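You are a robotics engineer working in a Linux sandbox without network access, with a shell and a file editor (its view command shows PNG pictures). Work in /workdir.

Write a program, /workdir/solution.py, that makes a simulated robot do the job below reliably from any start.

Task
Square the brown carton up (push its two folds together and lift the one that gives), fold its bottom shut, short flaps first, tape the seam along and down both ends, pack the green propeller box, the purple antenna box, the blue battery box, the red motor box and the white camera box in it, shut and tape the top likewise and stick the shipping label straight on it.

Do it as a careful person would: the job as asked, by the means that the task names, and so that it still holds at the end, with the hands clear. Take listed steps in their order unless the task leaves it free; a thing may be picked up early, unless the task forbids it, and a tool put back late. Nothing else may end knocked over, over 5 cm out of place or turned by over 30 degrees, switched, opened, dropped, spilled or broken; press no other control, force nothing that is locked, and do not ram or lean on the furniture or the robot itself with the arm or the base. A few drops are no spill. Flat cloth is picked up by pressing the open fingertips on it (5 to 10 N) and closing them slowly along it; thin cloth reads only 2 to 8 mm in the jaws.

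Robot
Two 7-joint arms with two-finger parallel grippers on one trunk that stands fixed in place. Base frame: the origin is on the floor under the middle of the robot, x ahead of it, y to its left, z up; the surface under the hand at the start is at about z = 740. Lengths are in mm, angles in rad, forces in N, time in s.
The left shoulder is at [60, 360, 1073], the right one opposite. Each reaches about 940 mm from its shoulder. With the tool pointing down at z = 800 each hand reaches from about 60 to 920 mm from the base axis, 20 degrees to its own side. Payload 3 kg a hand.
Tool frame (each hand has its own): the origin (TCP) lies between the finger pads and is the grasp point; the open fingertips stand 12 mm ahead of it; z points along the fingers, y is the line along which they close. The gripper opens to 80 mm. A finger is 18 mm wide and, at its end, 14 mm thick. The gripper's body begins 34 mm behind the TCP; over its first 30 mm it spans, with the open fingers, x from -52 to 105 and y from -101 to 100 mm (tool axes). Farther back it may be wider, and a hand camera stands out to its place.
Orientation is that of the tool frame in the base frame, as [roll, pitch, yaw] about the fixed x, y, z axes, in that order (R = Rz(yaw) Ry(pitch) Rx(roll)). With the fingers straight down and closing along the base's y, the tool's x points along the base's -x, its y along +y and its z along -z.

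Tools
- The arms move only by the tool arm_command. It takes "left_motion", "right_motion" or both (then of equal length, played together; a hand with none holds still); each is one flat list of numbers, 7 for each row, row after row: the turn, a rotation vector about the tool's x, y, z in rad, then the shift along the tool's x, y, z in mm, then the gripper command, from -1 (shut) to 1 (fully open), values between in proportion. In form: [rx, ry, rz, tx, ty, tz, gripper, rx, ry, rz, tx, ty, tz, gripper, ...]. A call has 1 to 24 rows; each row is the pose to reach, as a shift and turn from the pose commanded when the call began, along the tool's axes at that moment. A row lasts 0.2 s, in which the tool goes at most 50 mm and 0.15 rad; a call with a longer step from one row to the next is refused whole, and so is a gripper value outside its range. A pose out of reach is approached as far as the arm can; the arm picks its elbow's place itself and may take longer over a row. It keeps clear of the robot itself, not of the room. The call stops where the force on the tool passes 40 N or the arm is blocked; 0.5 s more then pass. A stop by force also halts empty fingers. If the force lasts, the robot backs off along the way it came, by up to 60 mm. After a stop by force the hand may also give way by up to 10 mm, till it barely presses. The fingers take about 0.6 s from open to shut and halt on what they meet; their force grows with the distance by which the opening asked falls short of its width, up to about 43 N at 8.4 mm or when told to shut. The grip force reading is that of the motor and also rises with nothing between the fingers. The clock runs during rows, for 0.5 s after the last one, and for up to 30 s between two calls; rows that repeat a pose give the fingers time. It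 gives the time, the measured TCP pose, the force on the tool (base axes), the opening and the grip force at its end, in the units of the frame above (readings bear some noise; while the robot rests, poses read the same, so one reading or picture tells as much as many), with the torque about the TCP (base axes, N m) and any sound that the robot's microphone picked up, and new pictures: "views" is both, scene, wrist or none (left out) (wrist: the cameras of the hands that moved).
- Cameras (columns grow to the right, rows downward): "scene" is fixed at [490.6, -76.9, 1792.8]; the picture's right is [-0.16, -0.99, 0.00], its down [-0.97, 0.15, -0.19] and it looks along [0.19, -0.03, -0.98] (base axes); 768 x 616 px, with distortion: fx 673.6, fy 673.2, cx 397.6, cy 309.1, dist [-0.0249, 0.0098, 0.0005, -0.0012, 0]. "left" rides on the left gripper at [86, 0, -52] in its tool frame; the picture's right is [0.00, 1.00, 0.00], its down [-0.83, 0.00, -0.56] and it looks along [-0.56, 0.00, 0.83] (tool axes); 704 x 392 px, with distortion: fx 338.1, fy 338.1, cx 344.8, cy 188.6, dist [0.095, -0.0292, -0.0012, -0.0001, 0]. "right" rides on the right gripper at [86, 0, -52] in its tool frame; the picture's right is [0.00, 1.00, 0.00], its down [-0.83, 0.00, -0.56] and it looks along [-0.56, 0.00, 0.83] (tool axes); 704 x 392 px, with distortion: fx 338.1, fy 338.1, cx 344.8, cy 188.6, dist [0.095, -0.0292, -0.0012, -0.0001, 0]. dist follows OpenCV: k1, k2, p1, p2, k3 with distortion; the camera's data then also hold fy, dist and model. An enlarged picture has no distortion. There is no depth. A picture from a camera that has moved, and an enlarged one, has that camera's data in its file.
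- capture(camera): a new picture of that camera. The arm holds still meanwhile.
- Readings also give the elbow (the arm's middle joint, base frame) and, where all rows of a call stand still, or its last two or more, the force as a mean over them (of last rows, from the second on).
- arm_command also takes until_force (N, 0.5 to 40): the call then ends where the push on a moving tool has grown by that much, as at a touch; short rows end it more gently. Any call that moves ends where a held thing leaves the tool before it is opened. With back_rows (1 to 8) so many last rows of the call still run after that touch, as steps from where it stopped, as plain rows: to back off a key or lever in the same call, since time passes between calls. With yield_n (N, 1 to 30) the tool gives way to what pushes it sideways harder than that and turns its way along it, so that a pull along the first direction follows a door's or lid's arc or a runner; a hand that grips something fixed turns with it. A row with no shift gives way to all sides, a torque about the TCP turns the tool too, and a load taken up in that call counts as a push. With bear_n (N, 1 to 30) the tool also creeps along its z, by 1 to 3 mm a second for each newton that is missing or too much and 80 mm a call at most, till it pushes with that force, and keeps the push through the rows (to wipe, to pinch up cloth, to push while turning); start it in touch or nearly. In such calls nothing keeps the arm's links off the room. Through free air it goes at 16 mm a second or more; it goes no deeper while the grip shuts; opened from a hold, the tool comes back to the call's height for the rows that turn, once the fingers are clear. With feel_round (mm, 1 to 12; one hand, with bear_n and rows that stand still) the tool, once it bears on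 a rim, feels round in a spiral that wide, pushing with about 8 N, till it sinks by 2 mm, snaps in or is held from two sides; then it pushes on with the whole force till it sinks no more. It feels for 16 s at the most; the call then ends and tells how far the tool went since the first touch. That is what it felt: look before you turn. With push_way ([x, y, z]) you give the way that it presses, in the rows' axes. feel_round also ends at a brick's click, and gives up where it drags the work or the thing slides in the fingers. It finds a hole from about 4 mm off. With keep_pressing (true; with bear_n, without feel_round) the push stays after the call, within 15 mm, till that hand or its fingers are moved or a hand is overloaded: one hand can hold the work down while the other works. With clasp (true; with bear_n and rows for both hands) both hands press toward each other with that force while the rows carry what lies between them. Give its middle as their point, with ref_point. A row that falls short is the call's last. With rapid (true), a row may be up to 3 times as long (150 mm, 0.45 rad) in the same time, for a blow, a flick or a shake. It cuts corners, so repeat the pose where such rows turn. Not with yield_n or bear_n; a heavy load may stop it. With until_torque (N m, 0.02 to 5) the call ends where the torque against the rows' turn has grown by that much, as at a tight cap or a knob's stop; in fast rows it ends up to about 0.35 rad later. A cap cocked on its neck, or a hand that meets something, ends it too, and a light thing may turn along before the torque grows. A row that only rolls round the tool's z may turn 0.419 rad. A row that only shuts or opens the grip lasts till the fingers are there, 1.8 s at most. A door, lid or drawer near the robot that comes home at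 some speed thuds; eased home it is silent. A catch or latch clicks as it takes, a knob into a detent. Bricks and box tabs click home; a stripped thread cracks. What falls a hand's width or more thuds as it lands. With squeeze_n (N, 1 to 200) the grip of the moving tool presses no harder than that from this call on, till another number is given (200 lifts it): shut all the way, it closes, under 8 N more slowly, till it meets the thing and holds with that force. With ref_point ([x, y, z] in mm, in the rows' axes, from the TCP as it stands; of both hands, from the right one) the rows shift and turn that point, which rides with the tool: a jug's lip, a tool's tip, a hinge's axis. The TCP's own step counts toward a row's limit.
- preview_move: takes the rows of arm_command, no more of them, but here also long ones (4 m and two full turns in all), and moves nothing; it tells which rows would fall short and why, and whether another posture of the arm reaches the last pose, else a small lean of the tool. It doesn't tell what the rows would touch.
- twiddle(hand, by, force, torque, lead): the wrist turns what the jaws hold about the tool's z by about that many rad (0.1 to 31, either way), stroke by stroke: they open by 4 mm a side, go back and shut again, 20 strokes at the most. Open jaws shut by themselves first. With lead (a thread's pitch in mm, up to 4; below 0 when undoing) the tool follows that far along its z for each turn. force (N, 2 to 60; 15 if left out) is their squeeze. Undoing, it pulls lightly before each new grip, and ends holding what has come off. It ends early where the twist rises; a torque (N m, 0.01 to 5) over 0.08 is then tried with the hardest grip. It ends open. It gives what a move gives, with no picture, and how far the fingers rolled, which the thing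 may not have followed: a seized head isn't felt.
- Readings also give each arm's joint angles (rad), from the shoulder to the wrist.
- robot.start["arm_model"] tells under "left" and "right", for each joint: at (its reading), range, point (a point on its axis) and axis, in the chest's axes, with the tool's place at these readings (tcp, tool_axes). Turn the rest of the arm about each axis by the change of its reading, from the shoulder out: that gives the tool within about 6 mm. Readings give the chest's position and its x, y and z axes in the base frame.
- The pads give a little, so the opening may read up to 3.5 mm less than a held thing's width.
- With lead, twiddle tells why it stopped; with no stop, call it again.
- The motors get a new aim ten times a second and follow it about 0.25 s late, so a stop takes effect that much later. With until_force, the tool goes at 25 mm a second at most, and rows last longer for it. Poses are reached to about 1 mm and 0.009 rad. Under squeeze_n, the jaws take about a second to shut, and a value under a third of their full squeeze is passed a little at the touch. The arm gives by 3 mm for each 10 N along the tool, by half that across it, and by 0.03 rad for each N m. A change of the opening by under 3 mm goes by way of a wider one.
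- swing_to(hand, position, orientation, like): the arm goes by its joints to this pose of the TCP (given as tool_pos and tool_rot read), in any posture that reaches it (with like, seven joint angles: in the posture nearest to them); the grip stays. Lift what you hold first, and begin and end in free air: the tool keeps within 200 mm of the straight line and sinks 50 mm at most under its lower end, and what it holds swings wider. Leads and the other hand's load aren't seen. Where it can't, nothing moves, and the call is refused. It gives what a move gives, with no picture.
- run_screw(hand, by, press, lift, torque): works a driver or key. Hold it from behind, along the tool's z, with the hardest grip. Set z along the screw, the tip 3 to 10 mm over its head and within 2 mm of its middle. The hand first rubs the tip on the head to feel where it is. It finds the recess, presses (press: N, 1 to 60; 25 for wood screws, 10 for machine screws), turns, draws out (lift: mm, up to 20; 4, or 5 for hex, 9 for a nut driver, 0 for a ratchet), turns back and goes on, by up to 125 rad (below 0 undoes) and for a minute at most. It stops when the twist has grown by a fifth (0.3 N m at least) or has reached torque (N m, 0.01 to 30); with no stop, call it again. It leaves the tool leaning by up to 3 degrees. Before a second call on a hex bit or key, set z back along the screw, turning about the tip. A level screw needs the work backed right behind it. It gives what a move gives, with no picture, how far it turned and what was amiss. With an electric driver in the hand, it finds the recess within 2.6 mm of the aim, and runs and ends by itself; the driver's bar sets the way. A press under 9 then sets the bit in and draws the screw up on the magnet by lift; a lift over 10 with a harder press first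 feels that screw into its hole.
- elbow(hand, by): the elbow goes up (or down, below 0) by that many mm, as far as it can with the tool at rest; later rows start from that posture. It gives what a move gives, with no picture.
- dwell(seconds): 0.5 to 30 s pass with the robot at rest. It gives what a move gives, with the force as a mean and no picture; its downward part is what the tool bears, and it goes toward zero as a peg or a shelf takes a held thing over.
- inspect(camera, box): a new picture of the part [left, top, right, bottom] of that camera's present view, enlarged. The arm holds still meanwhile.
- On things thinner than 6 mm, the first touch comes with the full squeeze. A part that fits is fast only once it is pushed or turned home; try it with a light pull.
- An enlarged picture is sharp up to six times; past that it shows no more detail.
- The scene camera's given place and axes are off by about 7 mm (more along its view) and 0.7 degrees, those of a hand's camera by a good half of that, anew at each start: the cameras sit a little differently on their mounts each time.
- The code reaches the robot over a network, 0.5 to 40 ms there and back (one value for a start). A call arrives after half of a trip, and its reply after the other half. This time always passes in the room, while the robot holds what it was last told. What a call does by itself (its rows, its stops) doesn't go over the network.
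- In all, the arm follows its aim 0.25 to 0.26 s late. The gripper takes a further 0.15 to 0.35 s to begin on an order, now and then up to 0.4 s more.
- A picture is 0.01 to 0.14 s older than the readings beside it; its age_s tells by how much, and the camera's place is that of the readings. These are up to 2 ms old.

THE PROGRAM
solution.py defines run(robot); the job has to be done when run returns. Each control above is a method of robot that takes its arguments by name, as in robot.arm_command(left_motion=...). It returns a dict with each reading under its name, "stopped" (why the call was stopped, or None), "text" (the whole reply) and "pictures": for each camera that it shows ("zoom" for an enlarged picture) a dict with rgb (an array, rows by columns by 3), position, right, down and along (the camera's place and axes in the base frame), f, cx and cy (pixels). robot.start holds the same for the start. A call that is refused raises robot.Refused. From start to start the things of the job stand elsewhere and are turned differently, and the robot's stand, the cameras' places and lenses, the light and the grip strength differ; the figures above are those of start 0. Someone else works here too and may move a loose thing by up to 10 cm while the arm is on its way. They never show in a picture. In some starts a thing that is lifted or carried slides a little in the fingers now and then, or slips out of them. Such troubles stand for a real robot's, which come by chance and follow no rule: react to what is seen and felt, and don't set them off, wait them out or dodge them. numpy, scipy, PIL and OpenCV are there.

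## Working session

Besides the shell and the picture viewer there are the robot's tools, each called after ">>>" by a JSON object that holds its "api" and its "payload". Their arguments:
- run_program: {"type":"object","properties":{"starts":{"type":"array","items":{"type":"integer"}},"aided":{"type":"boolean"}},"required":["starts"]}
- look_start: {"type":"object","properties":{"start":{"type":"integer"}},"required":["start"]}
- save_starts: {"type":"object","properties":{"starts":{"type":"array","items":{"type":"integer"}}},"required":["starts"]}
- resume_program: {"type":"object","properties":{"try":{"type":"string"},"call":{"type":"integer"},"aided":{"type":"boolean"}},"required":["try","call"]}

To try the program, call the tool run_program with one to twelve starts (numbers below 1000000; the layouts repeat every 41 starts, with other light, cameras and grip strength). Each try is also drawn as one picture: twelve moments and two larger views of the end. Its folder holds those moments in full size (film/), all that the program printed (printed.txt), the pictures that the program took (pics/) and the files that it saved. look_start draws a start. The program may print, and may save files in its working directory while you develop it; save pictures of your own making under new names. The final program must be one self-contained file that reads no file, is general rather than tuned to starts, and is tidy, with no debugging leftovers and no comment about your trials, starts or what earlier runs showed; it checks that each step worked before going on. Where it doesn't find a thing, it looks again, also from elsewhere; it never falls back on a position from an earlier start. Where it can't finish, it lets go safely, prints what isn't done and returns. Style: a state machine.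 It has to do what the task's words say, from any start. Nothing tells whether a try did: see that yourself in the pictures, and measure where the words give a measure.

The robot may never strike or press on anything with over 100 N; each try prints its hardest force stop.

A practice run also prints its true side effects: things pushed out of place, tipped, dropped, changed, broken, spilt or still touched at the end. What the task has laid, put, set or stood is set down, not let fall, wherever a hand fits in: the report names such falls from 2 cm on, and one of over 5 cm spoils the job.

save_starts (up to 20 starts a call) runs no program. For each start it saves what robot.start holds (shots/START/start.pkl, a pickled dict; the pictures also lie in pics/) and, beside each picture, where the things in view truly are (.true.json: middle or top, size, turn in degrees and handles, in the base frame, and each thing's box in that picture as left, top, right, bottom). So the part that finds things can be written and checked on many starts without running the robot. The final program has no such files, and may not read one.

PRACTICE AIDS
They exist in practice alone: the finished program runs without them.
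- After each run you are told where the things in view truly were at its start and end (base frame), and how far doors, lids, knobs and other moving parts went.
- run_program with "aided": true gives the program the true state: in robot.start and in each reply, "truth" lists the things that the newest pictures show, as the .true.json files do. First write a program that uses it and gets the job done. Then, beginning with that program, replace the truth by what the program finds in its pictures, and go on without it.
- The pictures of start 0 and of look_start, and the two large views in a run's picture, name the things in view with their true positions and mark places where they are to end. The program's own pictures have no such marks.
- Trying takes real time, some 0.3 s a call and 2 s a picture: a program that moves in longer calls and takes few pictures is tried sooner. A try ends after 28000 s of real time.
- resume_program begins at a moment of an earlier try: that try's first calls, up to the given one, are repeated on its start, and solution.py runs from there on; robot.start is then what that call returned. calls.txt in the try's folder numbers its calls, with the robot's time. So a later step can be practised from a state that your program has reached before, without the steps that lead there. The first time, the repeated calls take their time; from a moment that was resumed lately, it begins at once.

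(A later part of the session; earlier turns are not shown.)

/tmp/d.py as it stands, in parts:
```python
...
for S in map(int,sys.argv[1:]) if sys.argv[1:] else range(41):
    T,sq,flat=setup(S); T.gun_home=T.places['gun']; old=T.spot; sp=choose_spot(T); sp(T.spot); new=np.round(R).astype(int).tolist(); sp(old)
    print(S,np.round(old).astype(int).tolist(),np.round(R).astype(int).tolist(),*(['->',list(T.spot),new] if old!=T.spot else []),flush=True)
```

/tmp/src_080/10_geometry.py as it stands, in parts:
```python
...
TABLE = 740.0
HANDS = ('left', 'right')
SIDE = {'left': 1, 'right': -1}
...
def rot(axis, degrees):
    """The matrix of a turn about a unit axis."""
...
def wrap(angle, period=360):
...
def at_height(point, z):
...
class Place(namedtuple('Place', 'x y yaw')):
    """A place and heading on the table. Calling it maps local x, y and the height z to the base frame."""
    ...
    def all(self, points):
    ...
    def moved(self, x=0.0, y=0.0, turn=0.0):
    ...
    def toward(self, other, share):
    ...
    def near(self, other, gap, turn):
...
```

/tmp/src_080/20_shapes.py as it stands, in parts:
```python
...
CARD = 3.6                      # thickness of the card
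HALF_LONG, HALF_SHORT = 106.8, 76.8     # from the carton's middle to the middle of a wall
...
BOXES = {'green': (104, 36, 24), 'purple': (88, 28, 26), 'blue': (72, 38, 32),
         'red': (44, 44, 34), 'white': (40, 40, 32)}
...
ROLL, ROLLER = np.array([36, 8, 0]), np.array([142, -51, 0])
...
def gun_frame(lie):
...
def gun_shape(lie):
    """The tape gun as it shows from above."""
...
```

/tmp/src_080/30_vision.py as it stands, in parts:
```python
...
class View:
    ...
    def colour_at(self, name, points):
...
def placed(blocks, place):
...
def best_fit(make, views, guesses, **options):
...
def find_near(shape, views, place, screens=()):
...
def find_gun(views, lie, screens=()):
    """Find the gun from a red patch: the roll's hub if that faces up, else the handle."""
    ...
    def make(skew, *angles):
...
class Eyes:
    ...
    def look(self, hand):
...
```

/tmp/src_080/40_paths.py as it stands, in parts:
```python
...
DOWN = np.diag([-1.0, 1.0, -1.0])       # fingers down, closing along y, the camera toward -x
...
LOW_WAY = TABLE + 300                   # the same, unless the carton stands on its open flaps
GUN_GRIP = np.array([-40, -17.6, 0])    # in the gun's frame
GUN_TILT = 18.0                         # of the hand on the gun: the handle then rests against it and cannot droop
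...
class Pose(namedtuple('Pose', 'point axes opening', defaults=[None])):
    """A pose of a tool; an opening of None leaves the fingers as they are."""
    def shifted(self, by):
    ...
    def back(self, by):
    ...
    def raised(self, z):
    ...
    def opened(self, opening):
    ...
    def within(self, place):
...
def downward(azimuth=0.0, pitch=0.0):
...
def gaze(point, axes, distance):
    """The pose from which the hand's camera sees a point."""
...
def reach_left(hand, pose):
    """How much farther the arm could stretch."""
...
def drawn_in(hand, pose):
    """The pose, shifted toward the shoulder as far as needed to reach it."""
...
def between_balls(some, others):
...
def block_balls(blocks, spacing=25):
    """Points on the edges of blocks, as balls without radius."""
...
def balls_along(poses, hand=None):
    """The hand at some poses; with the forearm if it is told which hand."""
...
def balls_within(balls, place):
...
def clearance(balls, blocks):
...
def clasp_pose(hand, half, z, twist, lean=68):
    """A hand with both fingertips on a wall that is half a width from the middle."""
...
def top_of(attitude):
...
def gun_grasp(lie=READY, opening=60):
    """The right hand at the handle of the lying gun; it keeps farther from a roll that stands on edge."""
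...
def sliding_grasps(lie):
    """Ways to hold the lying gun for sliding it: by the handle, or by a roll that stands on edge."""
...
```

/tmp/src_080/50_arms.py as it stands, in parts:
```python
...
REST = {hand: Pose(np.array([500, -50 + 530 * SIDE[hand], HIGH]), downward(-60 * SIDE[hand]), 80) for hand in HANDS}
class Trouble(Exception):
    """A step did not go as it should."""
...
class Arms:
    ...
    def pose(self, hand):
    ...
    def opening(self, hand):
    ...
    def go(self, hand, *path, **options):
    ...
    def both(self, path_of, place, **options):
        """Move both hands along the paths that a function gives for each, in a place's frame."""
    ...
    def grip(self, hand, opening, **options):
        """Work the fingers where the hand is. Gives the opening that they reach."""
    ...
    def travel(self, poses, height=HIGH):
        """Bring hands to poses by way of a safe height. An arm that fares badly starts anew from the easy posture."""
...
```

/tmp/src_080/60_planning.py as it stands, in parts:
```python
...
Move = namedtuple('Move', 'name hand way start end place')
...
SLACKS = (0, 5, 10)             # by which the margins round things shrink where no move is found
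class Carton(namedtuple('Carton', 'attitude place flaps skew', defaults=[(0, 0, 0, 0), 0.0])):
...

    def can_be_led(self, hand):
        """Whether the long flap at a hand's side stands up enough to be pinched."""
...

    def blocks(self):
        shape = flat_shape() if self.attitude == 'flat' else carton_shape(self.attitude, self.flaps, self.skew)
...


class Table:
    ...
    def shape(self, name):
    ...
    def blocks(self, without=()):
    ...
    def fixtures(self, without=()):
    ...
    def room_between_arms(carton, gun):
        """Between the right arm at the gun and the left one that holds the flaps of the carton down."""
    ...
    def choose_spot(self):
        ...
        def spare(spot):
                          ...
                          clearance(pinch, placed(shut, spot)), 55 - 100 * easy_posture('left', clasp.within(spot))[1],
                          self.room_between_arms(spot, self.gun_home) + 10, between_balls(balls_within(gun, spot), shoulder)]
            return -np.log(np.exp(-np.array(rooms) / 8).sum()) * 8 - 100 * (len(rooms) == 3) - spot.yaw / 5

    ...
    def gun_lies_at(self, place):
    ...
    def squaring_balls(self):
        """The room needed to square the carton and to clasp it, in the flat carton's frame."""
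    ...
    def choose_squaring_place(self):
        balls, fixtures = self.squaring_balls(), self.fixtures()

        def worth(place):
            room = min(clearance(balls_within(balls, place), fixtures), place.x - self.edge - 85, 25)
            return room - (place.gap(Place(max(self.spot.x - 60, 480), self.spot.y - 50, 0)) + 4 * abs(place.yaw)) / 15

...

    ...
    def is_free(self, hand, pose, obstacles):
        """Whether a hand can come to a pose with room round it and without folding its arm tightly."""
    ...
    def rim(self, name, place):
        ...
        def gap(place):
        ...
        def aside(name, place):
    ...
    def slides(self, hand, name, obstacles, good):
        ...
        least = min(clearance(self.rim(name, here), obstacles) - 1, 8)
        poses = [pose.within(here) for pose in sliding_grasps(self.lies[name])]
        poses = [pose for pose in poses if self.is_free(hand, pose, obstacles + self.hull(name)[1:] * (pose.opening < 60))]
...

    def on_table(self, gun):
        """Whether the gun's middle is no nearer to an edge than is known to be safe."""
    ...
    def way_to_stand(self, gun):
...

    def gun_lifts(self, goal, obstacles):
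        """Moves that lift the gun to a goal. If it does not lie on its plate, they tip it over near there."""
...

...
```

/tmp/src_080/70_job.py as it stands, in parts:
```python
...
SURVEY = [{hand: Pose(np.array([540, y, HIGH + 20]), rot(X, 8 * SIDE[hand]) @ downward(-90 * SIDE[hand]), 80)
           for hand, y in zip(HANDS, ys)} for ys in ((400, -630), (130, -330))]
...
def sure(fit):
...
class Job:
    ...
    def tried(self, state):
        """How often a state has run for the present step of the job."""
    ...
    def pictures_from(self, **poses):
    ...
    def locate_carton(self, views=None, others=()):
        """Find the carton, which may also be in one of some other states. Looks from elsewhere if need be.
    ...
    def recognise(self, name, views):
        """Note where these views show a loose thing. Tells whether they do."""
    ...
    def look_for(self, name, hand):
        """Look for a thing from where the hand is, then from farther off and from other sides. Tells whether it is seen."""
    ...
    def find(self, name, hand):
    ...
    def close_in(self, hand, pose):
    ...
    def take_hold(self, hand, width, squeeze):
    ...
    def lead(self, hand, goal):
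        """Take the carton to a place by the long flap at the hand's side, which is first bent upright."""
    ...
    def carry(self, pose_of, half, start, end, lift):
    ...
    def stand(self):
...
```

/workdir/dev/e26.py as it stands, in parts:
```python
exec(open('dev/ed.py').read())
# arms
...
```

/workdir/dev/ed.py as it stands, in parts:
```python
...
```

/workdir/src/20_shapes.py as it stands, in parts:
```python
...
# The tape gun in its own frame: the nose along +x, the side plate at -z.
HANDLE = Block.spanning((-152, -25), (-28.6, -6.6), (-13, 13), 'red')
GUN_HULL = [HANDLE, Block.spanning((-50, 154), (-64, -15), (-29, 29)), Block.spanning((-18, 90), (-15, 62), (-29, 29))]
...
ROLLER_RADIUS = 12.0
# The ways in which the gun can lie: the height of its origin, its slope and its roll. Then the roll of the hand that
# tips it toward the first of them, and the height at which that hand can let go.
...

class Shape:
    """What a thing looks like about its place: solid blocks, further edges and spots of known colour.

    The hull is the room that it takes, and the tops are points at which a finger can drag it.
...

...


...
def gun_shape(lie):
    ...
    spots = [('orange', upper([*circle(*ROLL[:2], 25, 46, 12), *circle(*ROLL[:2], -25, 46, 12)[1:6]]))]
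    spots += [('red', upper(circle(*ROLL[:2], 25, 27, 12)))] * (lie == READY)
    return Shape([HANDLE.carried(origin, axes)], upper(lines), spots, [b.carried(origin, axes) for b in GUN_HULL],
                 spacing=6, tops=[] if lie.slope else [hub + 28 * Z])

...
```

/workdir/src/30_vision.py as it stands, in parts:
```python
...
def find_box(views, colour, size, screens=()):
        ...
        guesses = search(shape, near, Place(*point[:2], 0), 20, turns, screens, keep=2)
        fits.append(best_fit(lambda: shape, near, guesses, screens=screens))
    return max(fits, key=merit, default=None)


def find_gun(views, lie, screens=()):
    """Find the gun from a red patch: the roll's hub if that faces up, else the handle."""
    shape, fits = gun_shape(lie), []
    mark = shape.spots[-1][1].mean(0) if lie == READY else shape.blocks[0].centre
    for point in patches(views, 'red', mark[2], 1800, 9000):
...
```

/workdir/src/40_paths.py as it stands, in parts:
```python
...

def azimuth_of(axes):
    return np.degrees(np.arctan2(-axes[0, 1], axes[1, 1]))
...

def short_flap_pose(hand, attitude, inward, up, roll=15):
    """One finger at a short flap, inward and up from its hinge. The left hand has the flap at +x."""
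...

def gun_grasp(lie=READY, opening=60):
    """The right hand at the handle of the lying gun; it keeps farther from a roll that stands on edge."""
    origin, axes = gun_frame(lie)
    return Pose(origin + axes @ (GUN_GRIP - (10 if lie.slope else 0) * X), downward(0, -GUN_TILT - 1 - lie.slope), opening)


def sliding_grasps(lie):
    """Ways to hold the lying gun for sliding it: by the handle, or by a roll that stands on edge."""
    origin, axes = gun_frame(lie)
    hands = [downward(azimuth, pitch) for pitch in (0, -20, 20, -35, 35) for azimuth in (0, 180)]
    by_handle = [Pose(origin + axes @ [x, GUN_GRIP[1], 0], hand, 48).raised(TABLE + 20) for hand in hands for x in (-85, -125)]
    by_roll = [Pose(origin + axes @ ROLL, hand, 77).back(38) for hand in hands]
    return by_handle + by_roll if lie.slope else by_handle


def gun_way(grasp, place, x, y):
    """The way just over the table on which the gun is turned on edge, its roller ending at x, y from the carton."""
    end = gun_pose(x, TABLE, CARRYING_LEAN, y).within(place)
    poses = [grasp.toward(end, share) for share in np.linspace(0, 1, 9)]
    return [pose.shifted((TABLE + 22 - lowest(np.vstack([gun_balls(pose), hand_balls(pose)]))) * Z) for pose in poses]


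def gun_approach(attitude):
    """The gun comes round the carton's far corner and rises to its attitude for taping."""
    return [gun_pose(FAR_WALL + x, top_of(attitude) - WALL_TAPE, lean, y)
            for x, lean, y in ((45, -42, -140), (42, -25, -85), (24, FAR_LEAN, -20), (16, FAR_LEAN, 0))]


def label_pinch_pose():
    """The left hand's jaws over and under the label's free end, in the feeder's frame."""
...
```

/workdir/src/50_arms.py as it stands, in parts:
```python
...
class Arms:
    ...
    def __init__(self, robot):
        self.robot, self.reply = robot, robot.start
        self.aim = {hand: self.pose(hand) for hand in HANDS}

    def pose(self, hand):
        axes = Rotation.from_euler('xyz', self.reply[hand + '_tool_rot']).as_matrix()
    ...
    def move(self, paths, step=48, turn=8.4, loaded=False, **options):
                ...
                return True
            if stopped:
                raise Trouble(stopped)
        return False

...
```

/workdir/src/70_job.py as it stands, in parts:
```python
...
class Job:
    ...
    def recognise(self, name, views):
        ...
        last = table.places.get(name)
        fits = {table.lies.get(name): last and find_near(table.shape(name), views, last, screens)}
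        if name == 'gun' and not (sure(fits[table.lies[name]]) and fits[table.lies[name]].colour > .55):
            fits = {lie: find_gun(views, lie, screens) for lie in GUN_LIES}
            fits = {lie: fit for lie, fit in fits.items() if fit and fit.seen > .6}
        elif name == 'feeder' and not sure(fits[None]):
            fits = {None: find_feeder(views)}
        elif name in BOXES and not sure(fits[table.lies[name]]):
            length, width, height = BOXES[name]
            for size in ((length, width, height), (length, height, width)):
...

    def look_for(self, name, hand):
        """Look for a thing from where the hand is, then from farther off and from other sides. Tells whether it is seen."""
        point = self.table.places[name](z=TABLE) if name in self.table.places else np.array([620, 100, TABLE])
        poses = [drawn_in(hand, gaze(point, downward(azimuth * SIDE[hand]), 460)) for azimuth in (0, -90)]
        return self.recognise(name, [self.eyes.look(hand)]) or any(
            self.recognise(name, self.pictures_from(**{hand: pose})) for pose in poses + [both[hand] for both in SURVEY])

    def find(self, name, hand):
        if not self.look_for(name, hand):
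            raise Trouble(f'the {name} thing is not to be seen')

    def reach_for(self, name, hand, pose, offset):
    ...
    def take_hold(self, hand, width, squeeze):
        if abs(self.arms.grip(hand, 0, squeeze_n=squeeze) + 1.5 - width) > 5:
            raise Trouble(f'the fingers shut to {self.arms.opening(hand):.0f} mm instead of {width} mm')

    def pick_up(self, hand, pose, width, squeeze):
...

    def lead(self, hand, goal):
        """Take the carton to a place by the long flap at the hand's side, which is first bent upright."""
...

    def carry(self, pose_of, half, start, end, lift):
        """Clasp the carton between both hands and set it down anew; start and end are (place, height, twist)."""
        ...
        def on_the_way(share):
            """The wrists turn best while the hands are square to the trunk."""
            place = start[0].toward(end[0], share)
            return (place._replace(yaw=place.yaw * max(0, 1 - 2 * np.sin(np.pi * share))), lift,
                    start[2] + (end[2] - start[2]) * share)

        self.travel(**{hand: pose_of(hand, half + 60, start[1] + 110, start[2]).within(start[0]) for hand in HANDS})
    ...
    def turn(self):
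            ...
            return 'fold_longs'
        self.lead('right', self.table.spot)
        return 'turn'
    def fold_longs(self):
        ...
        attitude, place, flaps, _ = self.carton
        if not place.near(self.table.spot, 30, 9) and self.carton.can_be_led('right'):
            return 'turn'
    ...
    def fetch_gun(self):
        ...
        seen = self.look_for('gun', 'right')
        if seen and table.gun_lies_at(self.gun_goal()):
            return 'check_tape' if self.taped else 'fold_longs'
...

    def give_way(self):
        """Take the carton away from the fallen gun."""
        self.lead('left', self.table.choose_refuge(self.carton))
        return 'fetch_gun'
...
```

```bash
cd /workdir; export OMP_NUM_THREADS=1; cat > /tmp/e1.py <<'E'
exec(open('dev/ed.py').read())
sub('20',"(-28.6, -6.6), (-13, 13), 'red')","(-28.6, -6.6), (-17, 17), 'red')")
between('20',"# The ways in which the gun can lie","\n\nclass Shape",'''# The ways in which the gun can lie: the height of its origin, its slope and its roll. It may be on either side or on
# either edge, and propped up by another thing.
Lie = namedtuple('Lie', 'height slope roll')
READY = Lie(29, 0, 0)
GUN_LIES = [READY, Lie(62, -13, 0), Lie(27, 0, 180), Lie(55, -13, 180), Lie(46, 6.7, 90),
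            *(Lie(height, slope, -90) for height, slope in ((49, 21), (58, 7), (66, -7), (74, -21), (81, -35), (87, -49)))]
''')
sub('20',"* (lie == READY)","* (lie.roll == 0)")
sub('20',"tops=[] if lie.slope else","tops=[] if lie.roll % 180 else")
sub('30',"if lie == READY else shape.blocks[0].centre","if lie.roll == 0 else shape.blocks[0].centre")
sub('30','''        fits.append(best_fit(lambda: shape, near, guesses, screens=screens))
    return max(fits, key=merit, default=None)


def find_feeder''','''        fit = best_fit(lambda: shape, near, guesses, screens=screens)
        if fit.seen > .6 and any(v.colour_at('orange', fit.place.all(shape.spots[0][1])).mean() > .4 for v in near):
            fits.append(fit)
    return max(fits, key=merit, default=None)


def find_feeder''')
between('40','def gun_grasp','def gun_way','''def gun_grasp(lie=READY, opening=60):
    """The right hand at the handle of the gun that lies on a side; it keeps clear of a plate that is on top."""
    origin, axes = gun_frame(lie)
    return Pose(origin + axes @ (GUN_GRIP - (12 if lie.roll else 0) * X), downward(0, -GUN_TILT - 1 - lie.slope), opening)


def gun_holds(lie):
    """Ways to hold the lying gun: those by which it can be lifted, and further ones by which it can be slid."""
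    origin, axes = gun_frame(lie)
    hands = [downward(azimuth, pitch) for pitch in (0, -20, 20, -35, 35) for azimuth in (0, 180)]
    by_handle = [Pose(origin + axes @ [x, GUN_GRIP[1], 0], hand, 59 if lie.roll % 180 else 48).raised(TABLE + 20)
                 for hand in hands for x in (-85, -125)]
    by_roll = [Pose(origin + axes @ ROLL, hand, 77).back(38) for hand in hands]
    by_roller = [Pose(origin + axes @ ROLLER, hand, 77).raised(TABLE + 20) for hand in hands]
    return (by_roll, by_handle + by_roller) if lie.roll % 180 else ([gun_grasp(lie, 48)], by_handle)


def gun_release(lie, hold):
    """Where a hand lets go of the lifted gun, so that it comes onto its plate, or from its other side onto an edge."""
    if lie.roll == 0:
        return gun_grasp(READY, hold.opening)
    if lie.roll == 180:
        return Pose(np.array([-52, 60, TABLE + 100]), rot(X, 75) @ gun_grasp().axes, hold.opening)
    side = np.sign(lie.roll)
    edge, tilt = np.array([0, 27 * side, TABLE]), rot(X, -40 * side)
    return Pose(np.array([0, -54 * side, TABLE]) + tilt @ (hold.point - edge), tilt @ hold.axes, hold.opening)


''')
sub('40','''def short_flap_pose(hand''','''def shift_pose(hand, half, z, twist=0.0):
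    return clasp_pose(hand, half, z, twist, 60)


def short_flap_pose(hand''')
between('60','    def can_be_led','    def blocks(self):','''    def can_be_clasped(self):
        return min(self.flaps[2:]) > -15

''')
sub('60',"""self.room_between_arms(spot, self.gun_home) + 10, between_balls(balls_within(gun, spot), shoulder)]""",
"""self.room_between_arms(spot, self.gun_home) + 10,
                          between_balls(balls_within(gun, spot), shoulder) + 12]""")
sub('60',"""            room = min(clearance(balls_within(balls, place), fixtures), place.x - self.edge - 85, 25)
""","""            room = min(clearance(balls_within(balls, place), fixtures), place.x - self.edge - 85, 25,
                       (525 - reach_left('right', over.within(place))) / 2)
""")
sub('60',"""        balls, fixtures = self.squaring_balls(), self.fixtures()
""","""        balls, fixtures = self.squaring_balls(), self.fixtures()
        over = clasp_pose('right', 140, LOW_WAY, -45)
""")
sub('60',"""        poses = [pose.within(here) for pose in sliding_grasps(self.lies[name])]""","""        poses = [pose.within(here) for pose in itertools.chain(*gun_holds(self.lies[name]))]""")
between('60','    def gun_lifts',None,'''    def gun_lifts(self, goal, holds, obstacles):
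        """Moves that lift the gun to a goal. If it does not lie on its plate, they tip it over near there."""
        here, lie = self.places['gun'], self.lies['gun']
        shifts = itertools.product(range(-150, 101, 50), (0, 40, 80), (0, -20, 20, 160, 180)) if lie.roll else [(0, 0, 0)]
        for x, y, turn in sorted(shifts, key=np.linalg.norm):
            place = Place(goal.x + x, goal.y + y, here.yaw + wrap(goal.yaw + turn - here.yaw))
            landed = block_balls(placed(gun_shape(READY).hull, place))
            for hold in holds if not lie.roll or self.on_table(place) and clearance(landed, obstacles) > 25 else ():
                release = gun_release(lie, hold).within(place)
                if not lie.roll or self.is_free('right', release, obstacles):
                    sweep = np.vstack([self.rim('gun', here.toward(place, share)) for share in np.linspace(.1, .9, 9)])
                    low = lie == READY and abs(place.yaw - here.yaw) < 70 and clearance(sweep, obstacles) > 20
                    yield Move('gun', 'right', 'low' if low else 'high', hold.within(here), release, place)

    def gun_move(self, goal, carton):
        """The next move that brings the gun toward a goal: a lift, else a move to where it can be lifted, or nearer.

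        Where there is no other way, the gun may push loose boxes aside.
        """
        def holds(place, obstacles):
            return [hold for hold in gun_holds(self.lies['gun'])[0] if self.is_free('right', hold.within(place), obstacles)]

        def liftable(place):
            return self.on_table(place) and holds(place, self.obstacles('gun', carton, -15))

        def nearer(place):
            return self.on_table(place) and self.way_to_stand(place) < self.way_to_stand(here) - 40

        here = self.places['gun']
        for obstacles in [self.obstacles('gun', carton, slack) for slack in SLACKS] + [self.fixtures(['gun']) + carton]:
            moves = [means(hand, 'gun', obstacles, good) for hand in HANDS[::-1] for good in (liftable, nearer)
                     for means in (self.slides, self.drags)]
            free = holds(here, obstacles)
            for move in self.gun_lifts(goal, free, obstacles) if free else itertools.chain(*moves):
                return move
        return None

    def choose_refuge(self, carton):
        """A free place to which the carton can be carried, as far as may be from the gun."""
        obstacles = self.blocks(['gun'])

        def free(place):
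            track = [carton._replace(place=carton.place.toward(place, share)) for share in (.4, .7, 1)]
            clasps = {hand: shift_pose(hand, HALF_SHORT + 60, top_of(carton.attitude)).within(place) for hand in HANDS}
            return (place.x - 135 > self.edge and all(reach_left(hand, clasps[hand]) < 460 for hand in HANDS)
                    and clearance(np.vstack([balls_along(clasps.values())] + [block_balls(c.blocks(), 15) for c in track]),
                                  obstacles) > 12)

        places = [carton.place.moved(*shift) for shift in itertools.product(range(-100, 21, 20), range(-100, 121, 20), (0, -15))]
        return next(filter(free, sorted(places, key=lambda place: -round(place.gap(self.places['gun'])))), carton.place)
''')
sub('50',"""        self.aim = {hand: self.pose(hand) for hand in HANDS}
""","""        self.aim = {hand: self.pose(hand) for hand in HANDS}
        self.lost_at = []           # where a hand was when a thing that has not been found since left it
""")
sub('50',"""            if stopped:
                raise Trouble(stopped)
        return False""","""            if stopped and 'left the tool' in stopped:
                self.lost_at = [self.pose(hand).point for hand in HANDS if f'{hand} hand' in stopped]
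            if stopped:
                raise Trouble(stopped)
        return False""")
sub('70',"""        if name == 'gun' and not (sure(fits[table.lies[name]]) and fits[table.lies[name]].colour > .55):
            fits = {lie: find_gun(views, lie, screens) for lie in GUN_LIES}
            fits = {lie: fit for lie, fit in fits.items() if fit and fit.seen > .6}
        elif name == 'feeder' and not sure(fits[None]):
            fits = {None: find_feeder(views)}
        elif name in BOXES and not sure(fits[table.lies[name]]):
""","""        if name == 'gun' and not (sure(as_before) and as_before.colour > .55 and len(views) == 1):
            fits = {lie: find_gun(views, lie, screens) for lie in (GUN_LIES if last else [READY])}
        elif name == 'feeder' and not sure(as_before):
            fits = {None: find_feeder(views)}
        elif name in BOXES and not sure(as_before):
""")
sub('70',"""        fits = {table.lies.get(name): last and find_near(table.shape(name), views, last, screens)}
""","""        as_before = last and find_near(table.shape(name), views, last, screens)
        fits = {table.lies.get(name): as_before}
""")
between('70','    def look_for','    def find(self','''    def look_for(self, name, hand):
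        """Look for a thing from where the hand is, then from farther off and from other sides. Tells whether it is seen."""
        points = self.arms.lost_at + [self.table.places.get(name, Place(620, 100, 0))()]
        poses = [pose for point in points for pose in overlooks(hand, point)] + [both[hand] for both in SURVEY]
        seen = self.recognise(name, [self.eyes.look(hand)]) or any(
            self.recognise(name, self.pictures_from(**{hand: pose})) for pose in poses)
        if seen:
            self.arms.lost_at = []
        return seen

''')
sub('40','''def azimuth_of(axes):''','''def overlooks(hand, point):
    """Two poses from which a hand's camera looks down on a point of the table."""
    return [drawn_in(hand, gaze(at_height(point, TABLE), downward(azimuth * SIDE[hand]), 460)) for azimuth in (0, -90)]


def azimuth_of(axes):''')
sub('70','''        if abs(self.arms.grip(hand, 0, squeeze_n=squeeze) + 1.5 - width) > 5:
            raise Trouble(f'the fingers shut to {self.arms.opening(hand):.0f} mm instead of {width} mm')
''','''        before = self.arms.opening(hand)
        shut = self.arms.grip(hand, 0, squeeze_n=squeeze)
        if abs(shut + 1.5 - width) > 5:
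            self.arms.grip(hand, before)
            raise Trouble(f'the fingers shut to {shut:.0f} mm instead of {width} mm')
''')
between('70','    def lead(self','    def carry(self','''    def lead(self, goal):
        """Take the empty carton to a place by the upright long flap at the right hand's side."""
        arms, (attitude, here, _, skew) = self.arms, self.carton
        pinch = Pose(rot(Z, -skew) @ [0, -HALF_SHORT, top_of(attitude) + 61], DOWN, 50)
        self.travel(left=REST['left'], right=pinch.within(here).back(60))
        self.close_in('right', pinch.within(here))
        self.take_hold('right', CARD, 200)
        held = pinch.opened(0)
        arms.go('right', *(held.shifted(6 * Z).within(here.toward(goal, share)) for share in np.linspace(0, 1, 19)),
                held.within(goal), loaded=True)
        arms.grip('right', 40)

    def shift(self, goal):
        """Bring the standing carton to another place, and look where it has come to stand."""
        attitude, here, flaps, _ = self.carton
        if attitude == 'inverted' and (abs(flaps[2]) < 15 or abs(wrap(here.yaw - goal.yaw)) > 40):
            self.lead(goal)
        else:
            z = top_of(attitude) - 22
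            self.carry(shift_pose, HALF_SHORT + CARD / 2, (here, z, 0), (goal, z, 0), z + 10)
        self.carton = self.carton._replace(place=goal)
        self.locate_carton()

''')
sub('70','''            place = start[0].toward(end[0], share)
            return (place._replace(yaw=place.yaw * max(0, 1 - 2 * np.sin(np.pi * share))), lift,
                    start[2] + (end[2] - start[2]) * share)
''','''            place, twist = start[0].toward(end[0], share), end[2] - start[2]
            askew = max(0, 1 - 2 * np.sin(np.pi * share)) if twist else 1
            return place._replace(yaw=place.yaw * askew), lift, start[2] + twist * share
''')
sub('70',"self.lead('right', self.table.spot)","self.shift(self.table.spot)")
sub('70',"self.lead('left', self.table.choose_refuge(self.carton))","self.shift(self.table.choose_refuge(self.carton))")
sub('70',"place.near(self.table.spot, 30, 9) and self.carton.can_be_led('right')","place.near(self.table.spot, 20, 8) and self.carton.can_be_clasped()")
between('70',"        if seen and table.gun_lies_at(self.gun_goal()):","    def give_way",'''        if seen and table.lies['gun'] != READY:
            poses = overlooks('right', table.places['gun']())
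            self.recognise('gun', [view for pose in poses for view in self.pictures_from(right=pose)])
        if seen and table.gun_lies_at(self.gun_goal()):
            return 'check_tape' if self.taped else 'fold_longs'
        move = seen and table.gun_move(self.gun_goal(), self.carton.blocks())
        if move:
            self.make(move)
            return 'fetch_gun'
        if self.carton.can_be_clasped() and self.tried('give_way') < 2:
            return 'give_way'
        raise Trouble('found no way to get at the gun' if seen else 'the gun is not to be seen')

''')
E
python /tmp/e1.py; cp src/60_planning.py /tmp/60.py; python - <<'E'
import re
s=open('/tmp/d.py').read()
s=s.replace("print(S,np.round(old)","T.spot=nw; q=T.choose_squaring_place(); SP[S]=(tuple(nw),tuple(q)); pickle.dump(SP,open(cache,'wb'))\n    print(S,list(nw),new,*([list(sq),list(q),round(clearance(balls_within(T.squaring_balls(),q),T.fixtures()))] if q!=sq else []),flush=True) #").replace("sp(T.spot); new=","nw=T.spot; sp(T.spot); new=")
open('/tmp/d.py','w').write(s)
E
timeout 570 python /tmp/d.py | sed 's/, /,/g'
```

```text
reach tight edge hands gun pinch clasp arms shoulder
0 [538,-110,30] [24,24,70,33,127,55,18,167,28]
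1 [550,-185,26] [19,45,80,27,78,13,21,123,21]
2 [550,-140,26] [28,19,180,19,61,50,26,150,26]
3 [550,-200,26] [11,43,180,5,79,15,19,29,26]
4 [550,-155,26] [26,27,180,5,103,86,24,36,21]
5 [550,-65,30] [14,17,42,20,166,44,29,125,48]
6 [550,-185,26] [19,45,80,34,94,18,21,189,21]
7 [562,-140,26] [17,29,92,30,117,33,29,177,36] [480,-200,0] [500,-185,0] 106
8 [514,-230,26] [18,6,144,16,100,147,8,151,18] [480,-245,0] [480,-275,0] 78
9 [550,-155,26] [26,27,130,31,78,39,24,156,21]
10 [538,-110,30] [24,24,118,31,118,36,18,160,28]
11 [538,-200,26] [21,31,118,16,99,6,16,127,16] [480,-215,0] [480,-245,0] 63
12 [562,-140,26] [17,29,92,30,111,102,29,181,36] [480,-200,0] [500,-185,0] 96
13 [562,-125,26] [18,21,42,11,196,99,32,68,37] [500,-185,0] [500,-170,0] 49
14 [562,-125,26] [18,21,142,32,83,87,32,186,37] [480,-200,0] [500,-170,0] 67
15 [550,-170,26] [24,36,130,6,59,21,22,120,19]
16 [538,-110,30] [24,24,168,18,106,84,18,171,28]
17 [550,-170,26] [24,36,130,11,112,117,22,88,19]
18 [538,-125,30] [22,32,118,13,93,7,16,139,22]
19 [550,-170,26] [24,36,130,6,69,16,22,84,19] [480,-200,0] [460,-215,0] 25
20 [550,-155,26] [26,27,30,14,151,62,24,107,21] [500,-215,0] [500,-200,0] 86
21 [550,-185,26] [19,45,180,5,89,16,21,76,21]
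22 [550,-80,30] [13,22,141,29,60,60,26,140,43] [480,-140,0] [480,-125,0] 74
23 [562,-125,26] [18,21,142,12,71,28,32,149,37]
24 [550,-185,26] [19,45,130,5,118,28,21,46,21]
25 [550,-80,30] [13,22,130,5,119,97,26,27,43] [460,-80,-8] [440,-110,0] 16
26 [550,-170,23] [17,12,180,11,75,159,33,136,15]
27 [538,-95,30] [25,17,68,26,133,41,21,103,28]
28 [538,-95,30] [25,17,118,26,90,47,21,157,28]
29 [550,-155,26] [26,27,61,20,168,134,24,115,21] [480,-215,0] [480,-200,0] 135
30 [550,-140,26] [28,19,80,16,96,8,26,152,26] [480,-245,0] [480,-185,0] 108
31 [562,-140,26] [17,29,159,5,101,75,29,98,36] [480,-155,0] [500,-185,0] 32
32 [562,-140,26] [17,29,42,25,142,28,29,179,36] [500,-200,0] [500,-185,0] 140
33 [526,-215,26] [22,18,156,4,96,184,11,91,14] [480,-245,0] [480,-260,0] 56
34 [538,-200,26] [21,31,68,22,124,17,16,135,16] [480,-230,0] [480,-245,0] 123
35 [526,-155,26] [50,8,156,-6,107,44,20,8,0] [460,-140,-16] [500,-65,0] 25
36 [526,-230,26] [11,18,156,25,58,20,10,144,25]
37 [550,-185,26] [19,45,180,5,92,25,21,40,21]
38 [550,-185,23] [9,22,180,5,75,130,31,20,12] [480,-215,-8] [440,-230,0] 26
39 [562,-155,26] [15,37,142,14,55,21,27,99,32] [480,-185,0] [500,-185,0] 29
40 [550,-65,30] [14,17,80,5,129,108,29,36,48]
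```

```bash
cd /workdir; wc -l src/*; cat dev/gm.py; cat dev/x6.py; cat dev/build.py
```

```text
   142 src/10_geometry.py
   145 src/20_shapes.py
   528 src/30_vision.py
   398 src/40_paths.py
   183 src/50_arms.py
   340 src/60_planning.py
   748 src/70_job.py
  2484 total
"""gun stands and planned gun recoveries from random falls"""
import sys; sys.path.insert(0,'/workdir/dev')
from mv import *
def stand(S):
    T,sq,flat=setup(S); T.gun_home=T.places['gun']; T.choose_gun_stand()
    for n in BOXES: del T.places[n]
    return T
if __name__=='__main__':
  if len(sys.argv)==1:
    for S in range(41):
        T=stand(S)
        if T.gun_stand!=T.gun_home:
            cb=Carton('inverted',T.spot,(90,90,0,0)).blocks(); m=T.gun_move(T.gun_stand,cb)
            print(S,np.round(T.gun_home),np.round(T.gun_stand),round(T.room_between_arms(T.spot,T.gun_stand)),m.way,round(clearance(T.rim('gun',T.gun_stand),T.fixtures(['gun']))))
  else:
    for k in range(*map(int,sys.argv[1].split(':'))):
        rng=np.random.default_rng(k); S=k%41; T=stand(S); cb=Carton('inverted',T.spot,AJAR).blocks()
        while 1:
            p=T.spot.moved(rng.uniform(-200,300),rng.uniform(-380,-60))._replace(yaw=rng.uniform(-180,180)); T.lies['gun']=GUN_LIES[rng.integers(5)]
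            if clearance(T.rim('gun',p),T.obstacles('gun',cb))>3 and p.y>T.gun_home.y-100 and p.x>T.edge+60: break
        T.places['gun']=p; out=[]; t0=time.time(); cr=T.cramps_gun(cb)
        if cr: c=Carton('inverted',T.spot,AJAR); cb=c._replace(place=T.choose_refuge(c)).blocks()
        try:
            for i in range(6):
                m=T.gun_move(T.gun_stand,cb)
                if m is None: out.append('NONE'); break
                out.append('%s %s%s'%(m.hand[0],m.way+'R'*(m.start.opening>60),np.round(m.place).astype(int).tolist())); T.places['gun']=m.place
                if m.way in('low','high'): break
            else: out.append('LOOP')
        except Trouble as e: out.append('TROUBLE')
        print(k,GUN_LIES.index(T.lies["gun"]),"C" if cr else "",np.round(p).astype(int).tolist(),'%.0fs'%(time.time()-t0),' '.join(out).replace(', ',','),flush=True)
# practice of the recovery: open the fingers at a random row of the gun's way
_go=Arms.go; _D={}
def _go2(self,hand,*path,**o):
    f=_sys._getframe(1); fn=f.f_code.co_name
    if hand=='right' and o.get('step')==30 and len(path)>=4 and fn in ('take_gun','tape','put_gun'):
        j=f.f_locals['self']
        if not _D:
            rng=_D['rng']=np.random.default_rng(int(j.table.gun_home.x*100))
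            _D['plan']=[('inverted',('take_gun','tape')[rng.integers(2)]),
                        [('inverted','put_gun'),('upright','take_gun'),('upright','tape'),('upright','put_gun')][rng.integers(4)]]
        key=(j.carton.attitude,fn)
        if key in _D['plan']:
            _D['plan'].remove(key)
            rows=self._rows({'right':path},30,8.4)[0]['right']
            k=int(_D['rng'].integers(max(1,len(rows)//5),len(rows))); _log('   DROP',key,'row',k,'of',len(rows))
            rows=rows[:k]+[rows[k].opened(60)]*3
            try:
                if len(rows)>24: _go(self,'right',*rows[:12],loaded=True); rows=rows[12:]
                _go(self,'right',*rows,loaded=True)
            except Trouble: pass
            j.loads={}
            raise Trouble('practice drop')
    return _go(self,hand,*path,**o)
Arms.go=_go2
"""build.py [final] [stop=state:n] [max=n] [resume=runs/xxx:call]"""
import sys,glob,json
o=dict(a.split('=') if '=' in a else (a,1) for a in sys.argv[1:])
s=''.join(open(f).read()+('\n' if i else '\n') for i,f in enumerate(sorted(glob.glob('/workdir/src/[1-9]*.py'))))
import re
s=re.sub(r'\n{4,}','\n\n\n',s).rstrip('\n')+'\n'
if 'final' not in o:
    saved=[]; first=0
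    if 'resume' in o:
        for one in o['resume'].split(','):
            d,c=one.split(':'); first=int(c)
            if not d.startswith('runs'): d='runs/'+d
            x=[x for x in map(json.loads,open(f'/workdir/{d}/states.jsonl')) if x[0]==first][0 if 'firststate' in o else -1]
            if 'state' in o: x[1]=o['state']
            x.append(float(re.findall(r'STATE \w+ call %d t (\d+)'%first,open(f'/workdir/{d}/log.txt').read())[0]))
            saved.append(x)
    if 'exp' in o: s+='\n'+open('/workdir/dev/'+o['exp']).read()
    st=o.get('stop','none:1').split(':')
    s+=f"\nSAVED={saved!r}\nFIRST_CALL={first}\nSTOP_AT=[{st[0]!r},{int(st[1]) if len(st)>1 else 1}]\nMAX_TROUBLE={int(o.get('max',99))}\n"+open('/workdir/dev/wrap.py').read()
open('/workdir/solution.py','w').write(s); compile(s,'solution.py','exec'); print(len(s.splitlines()),'lines')
```

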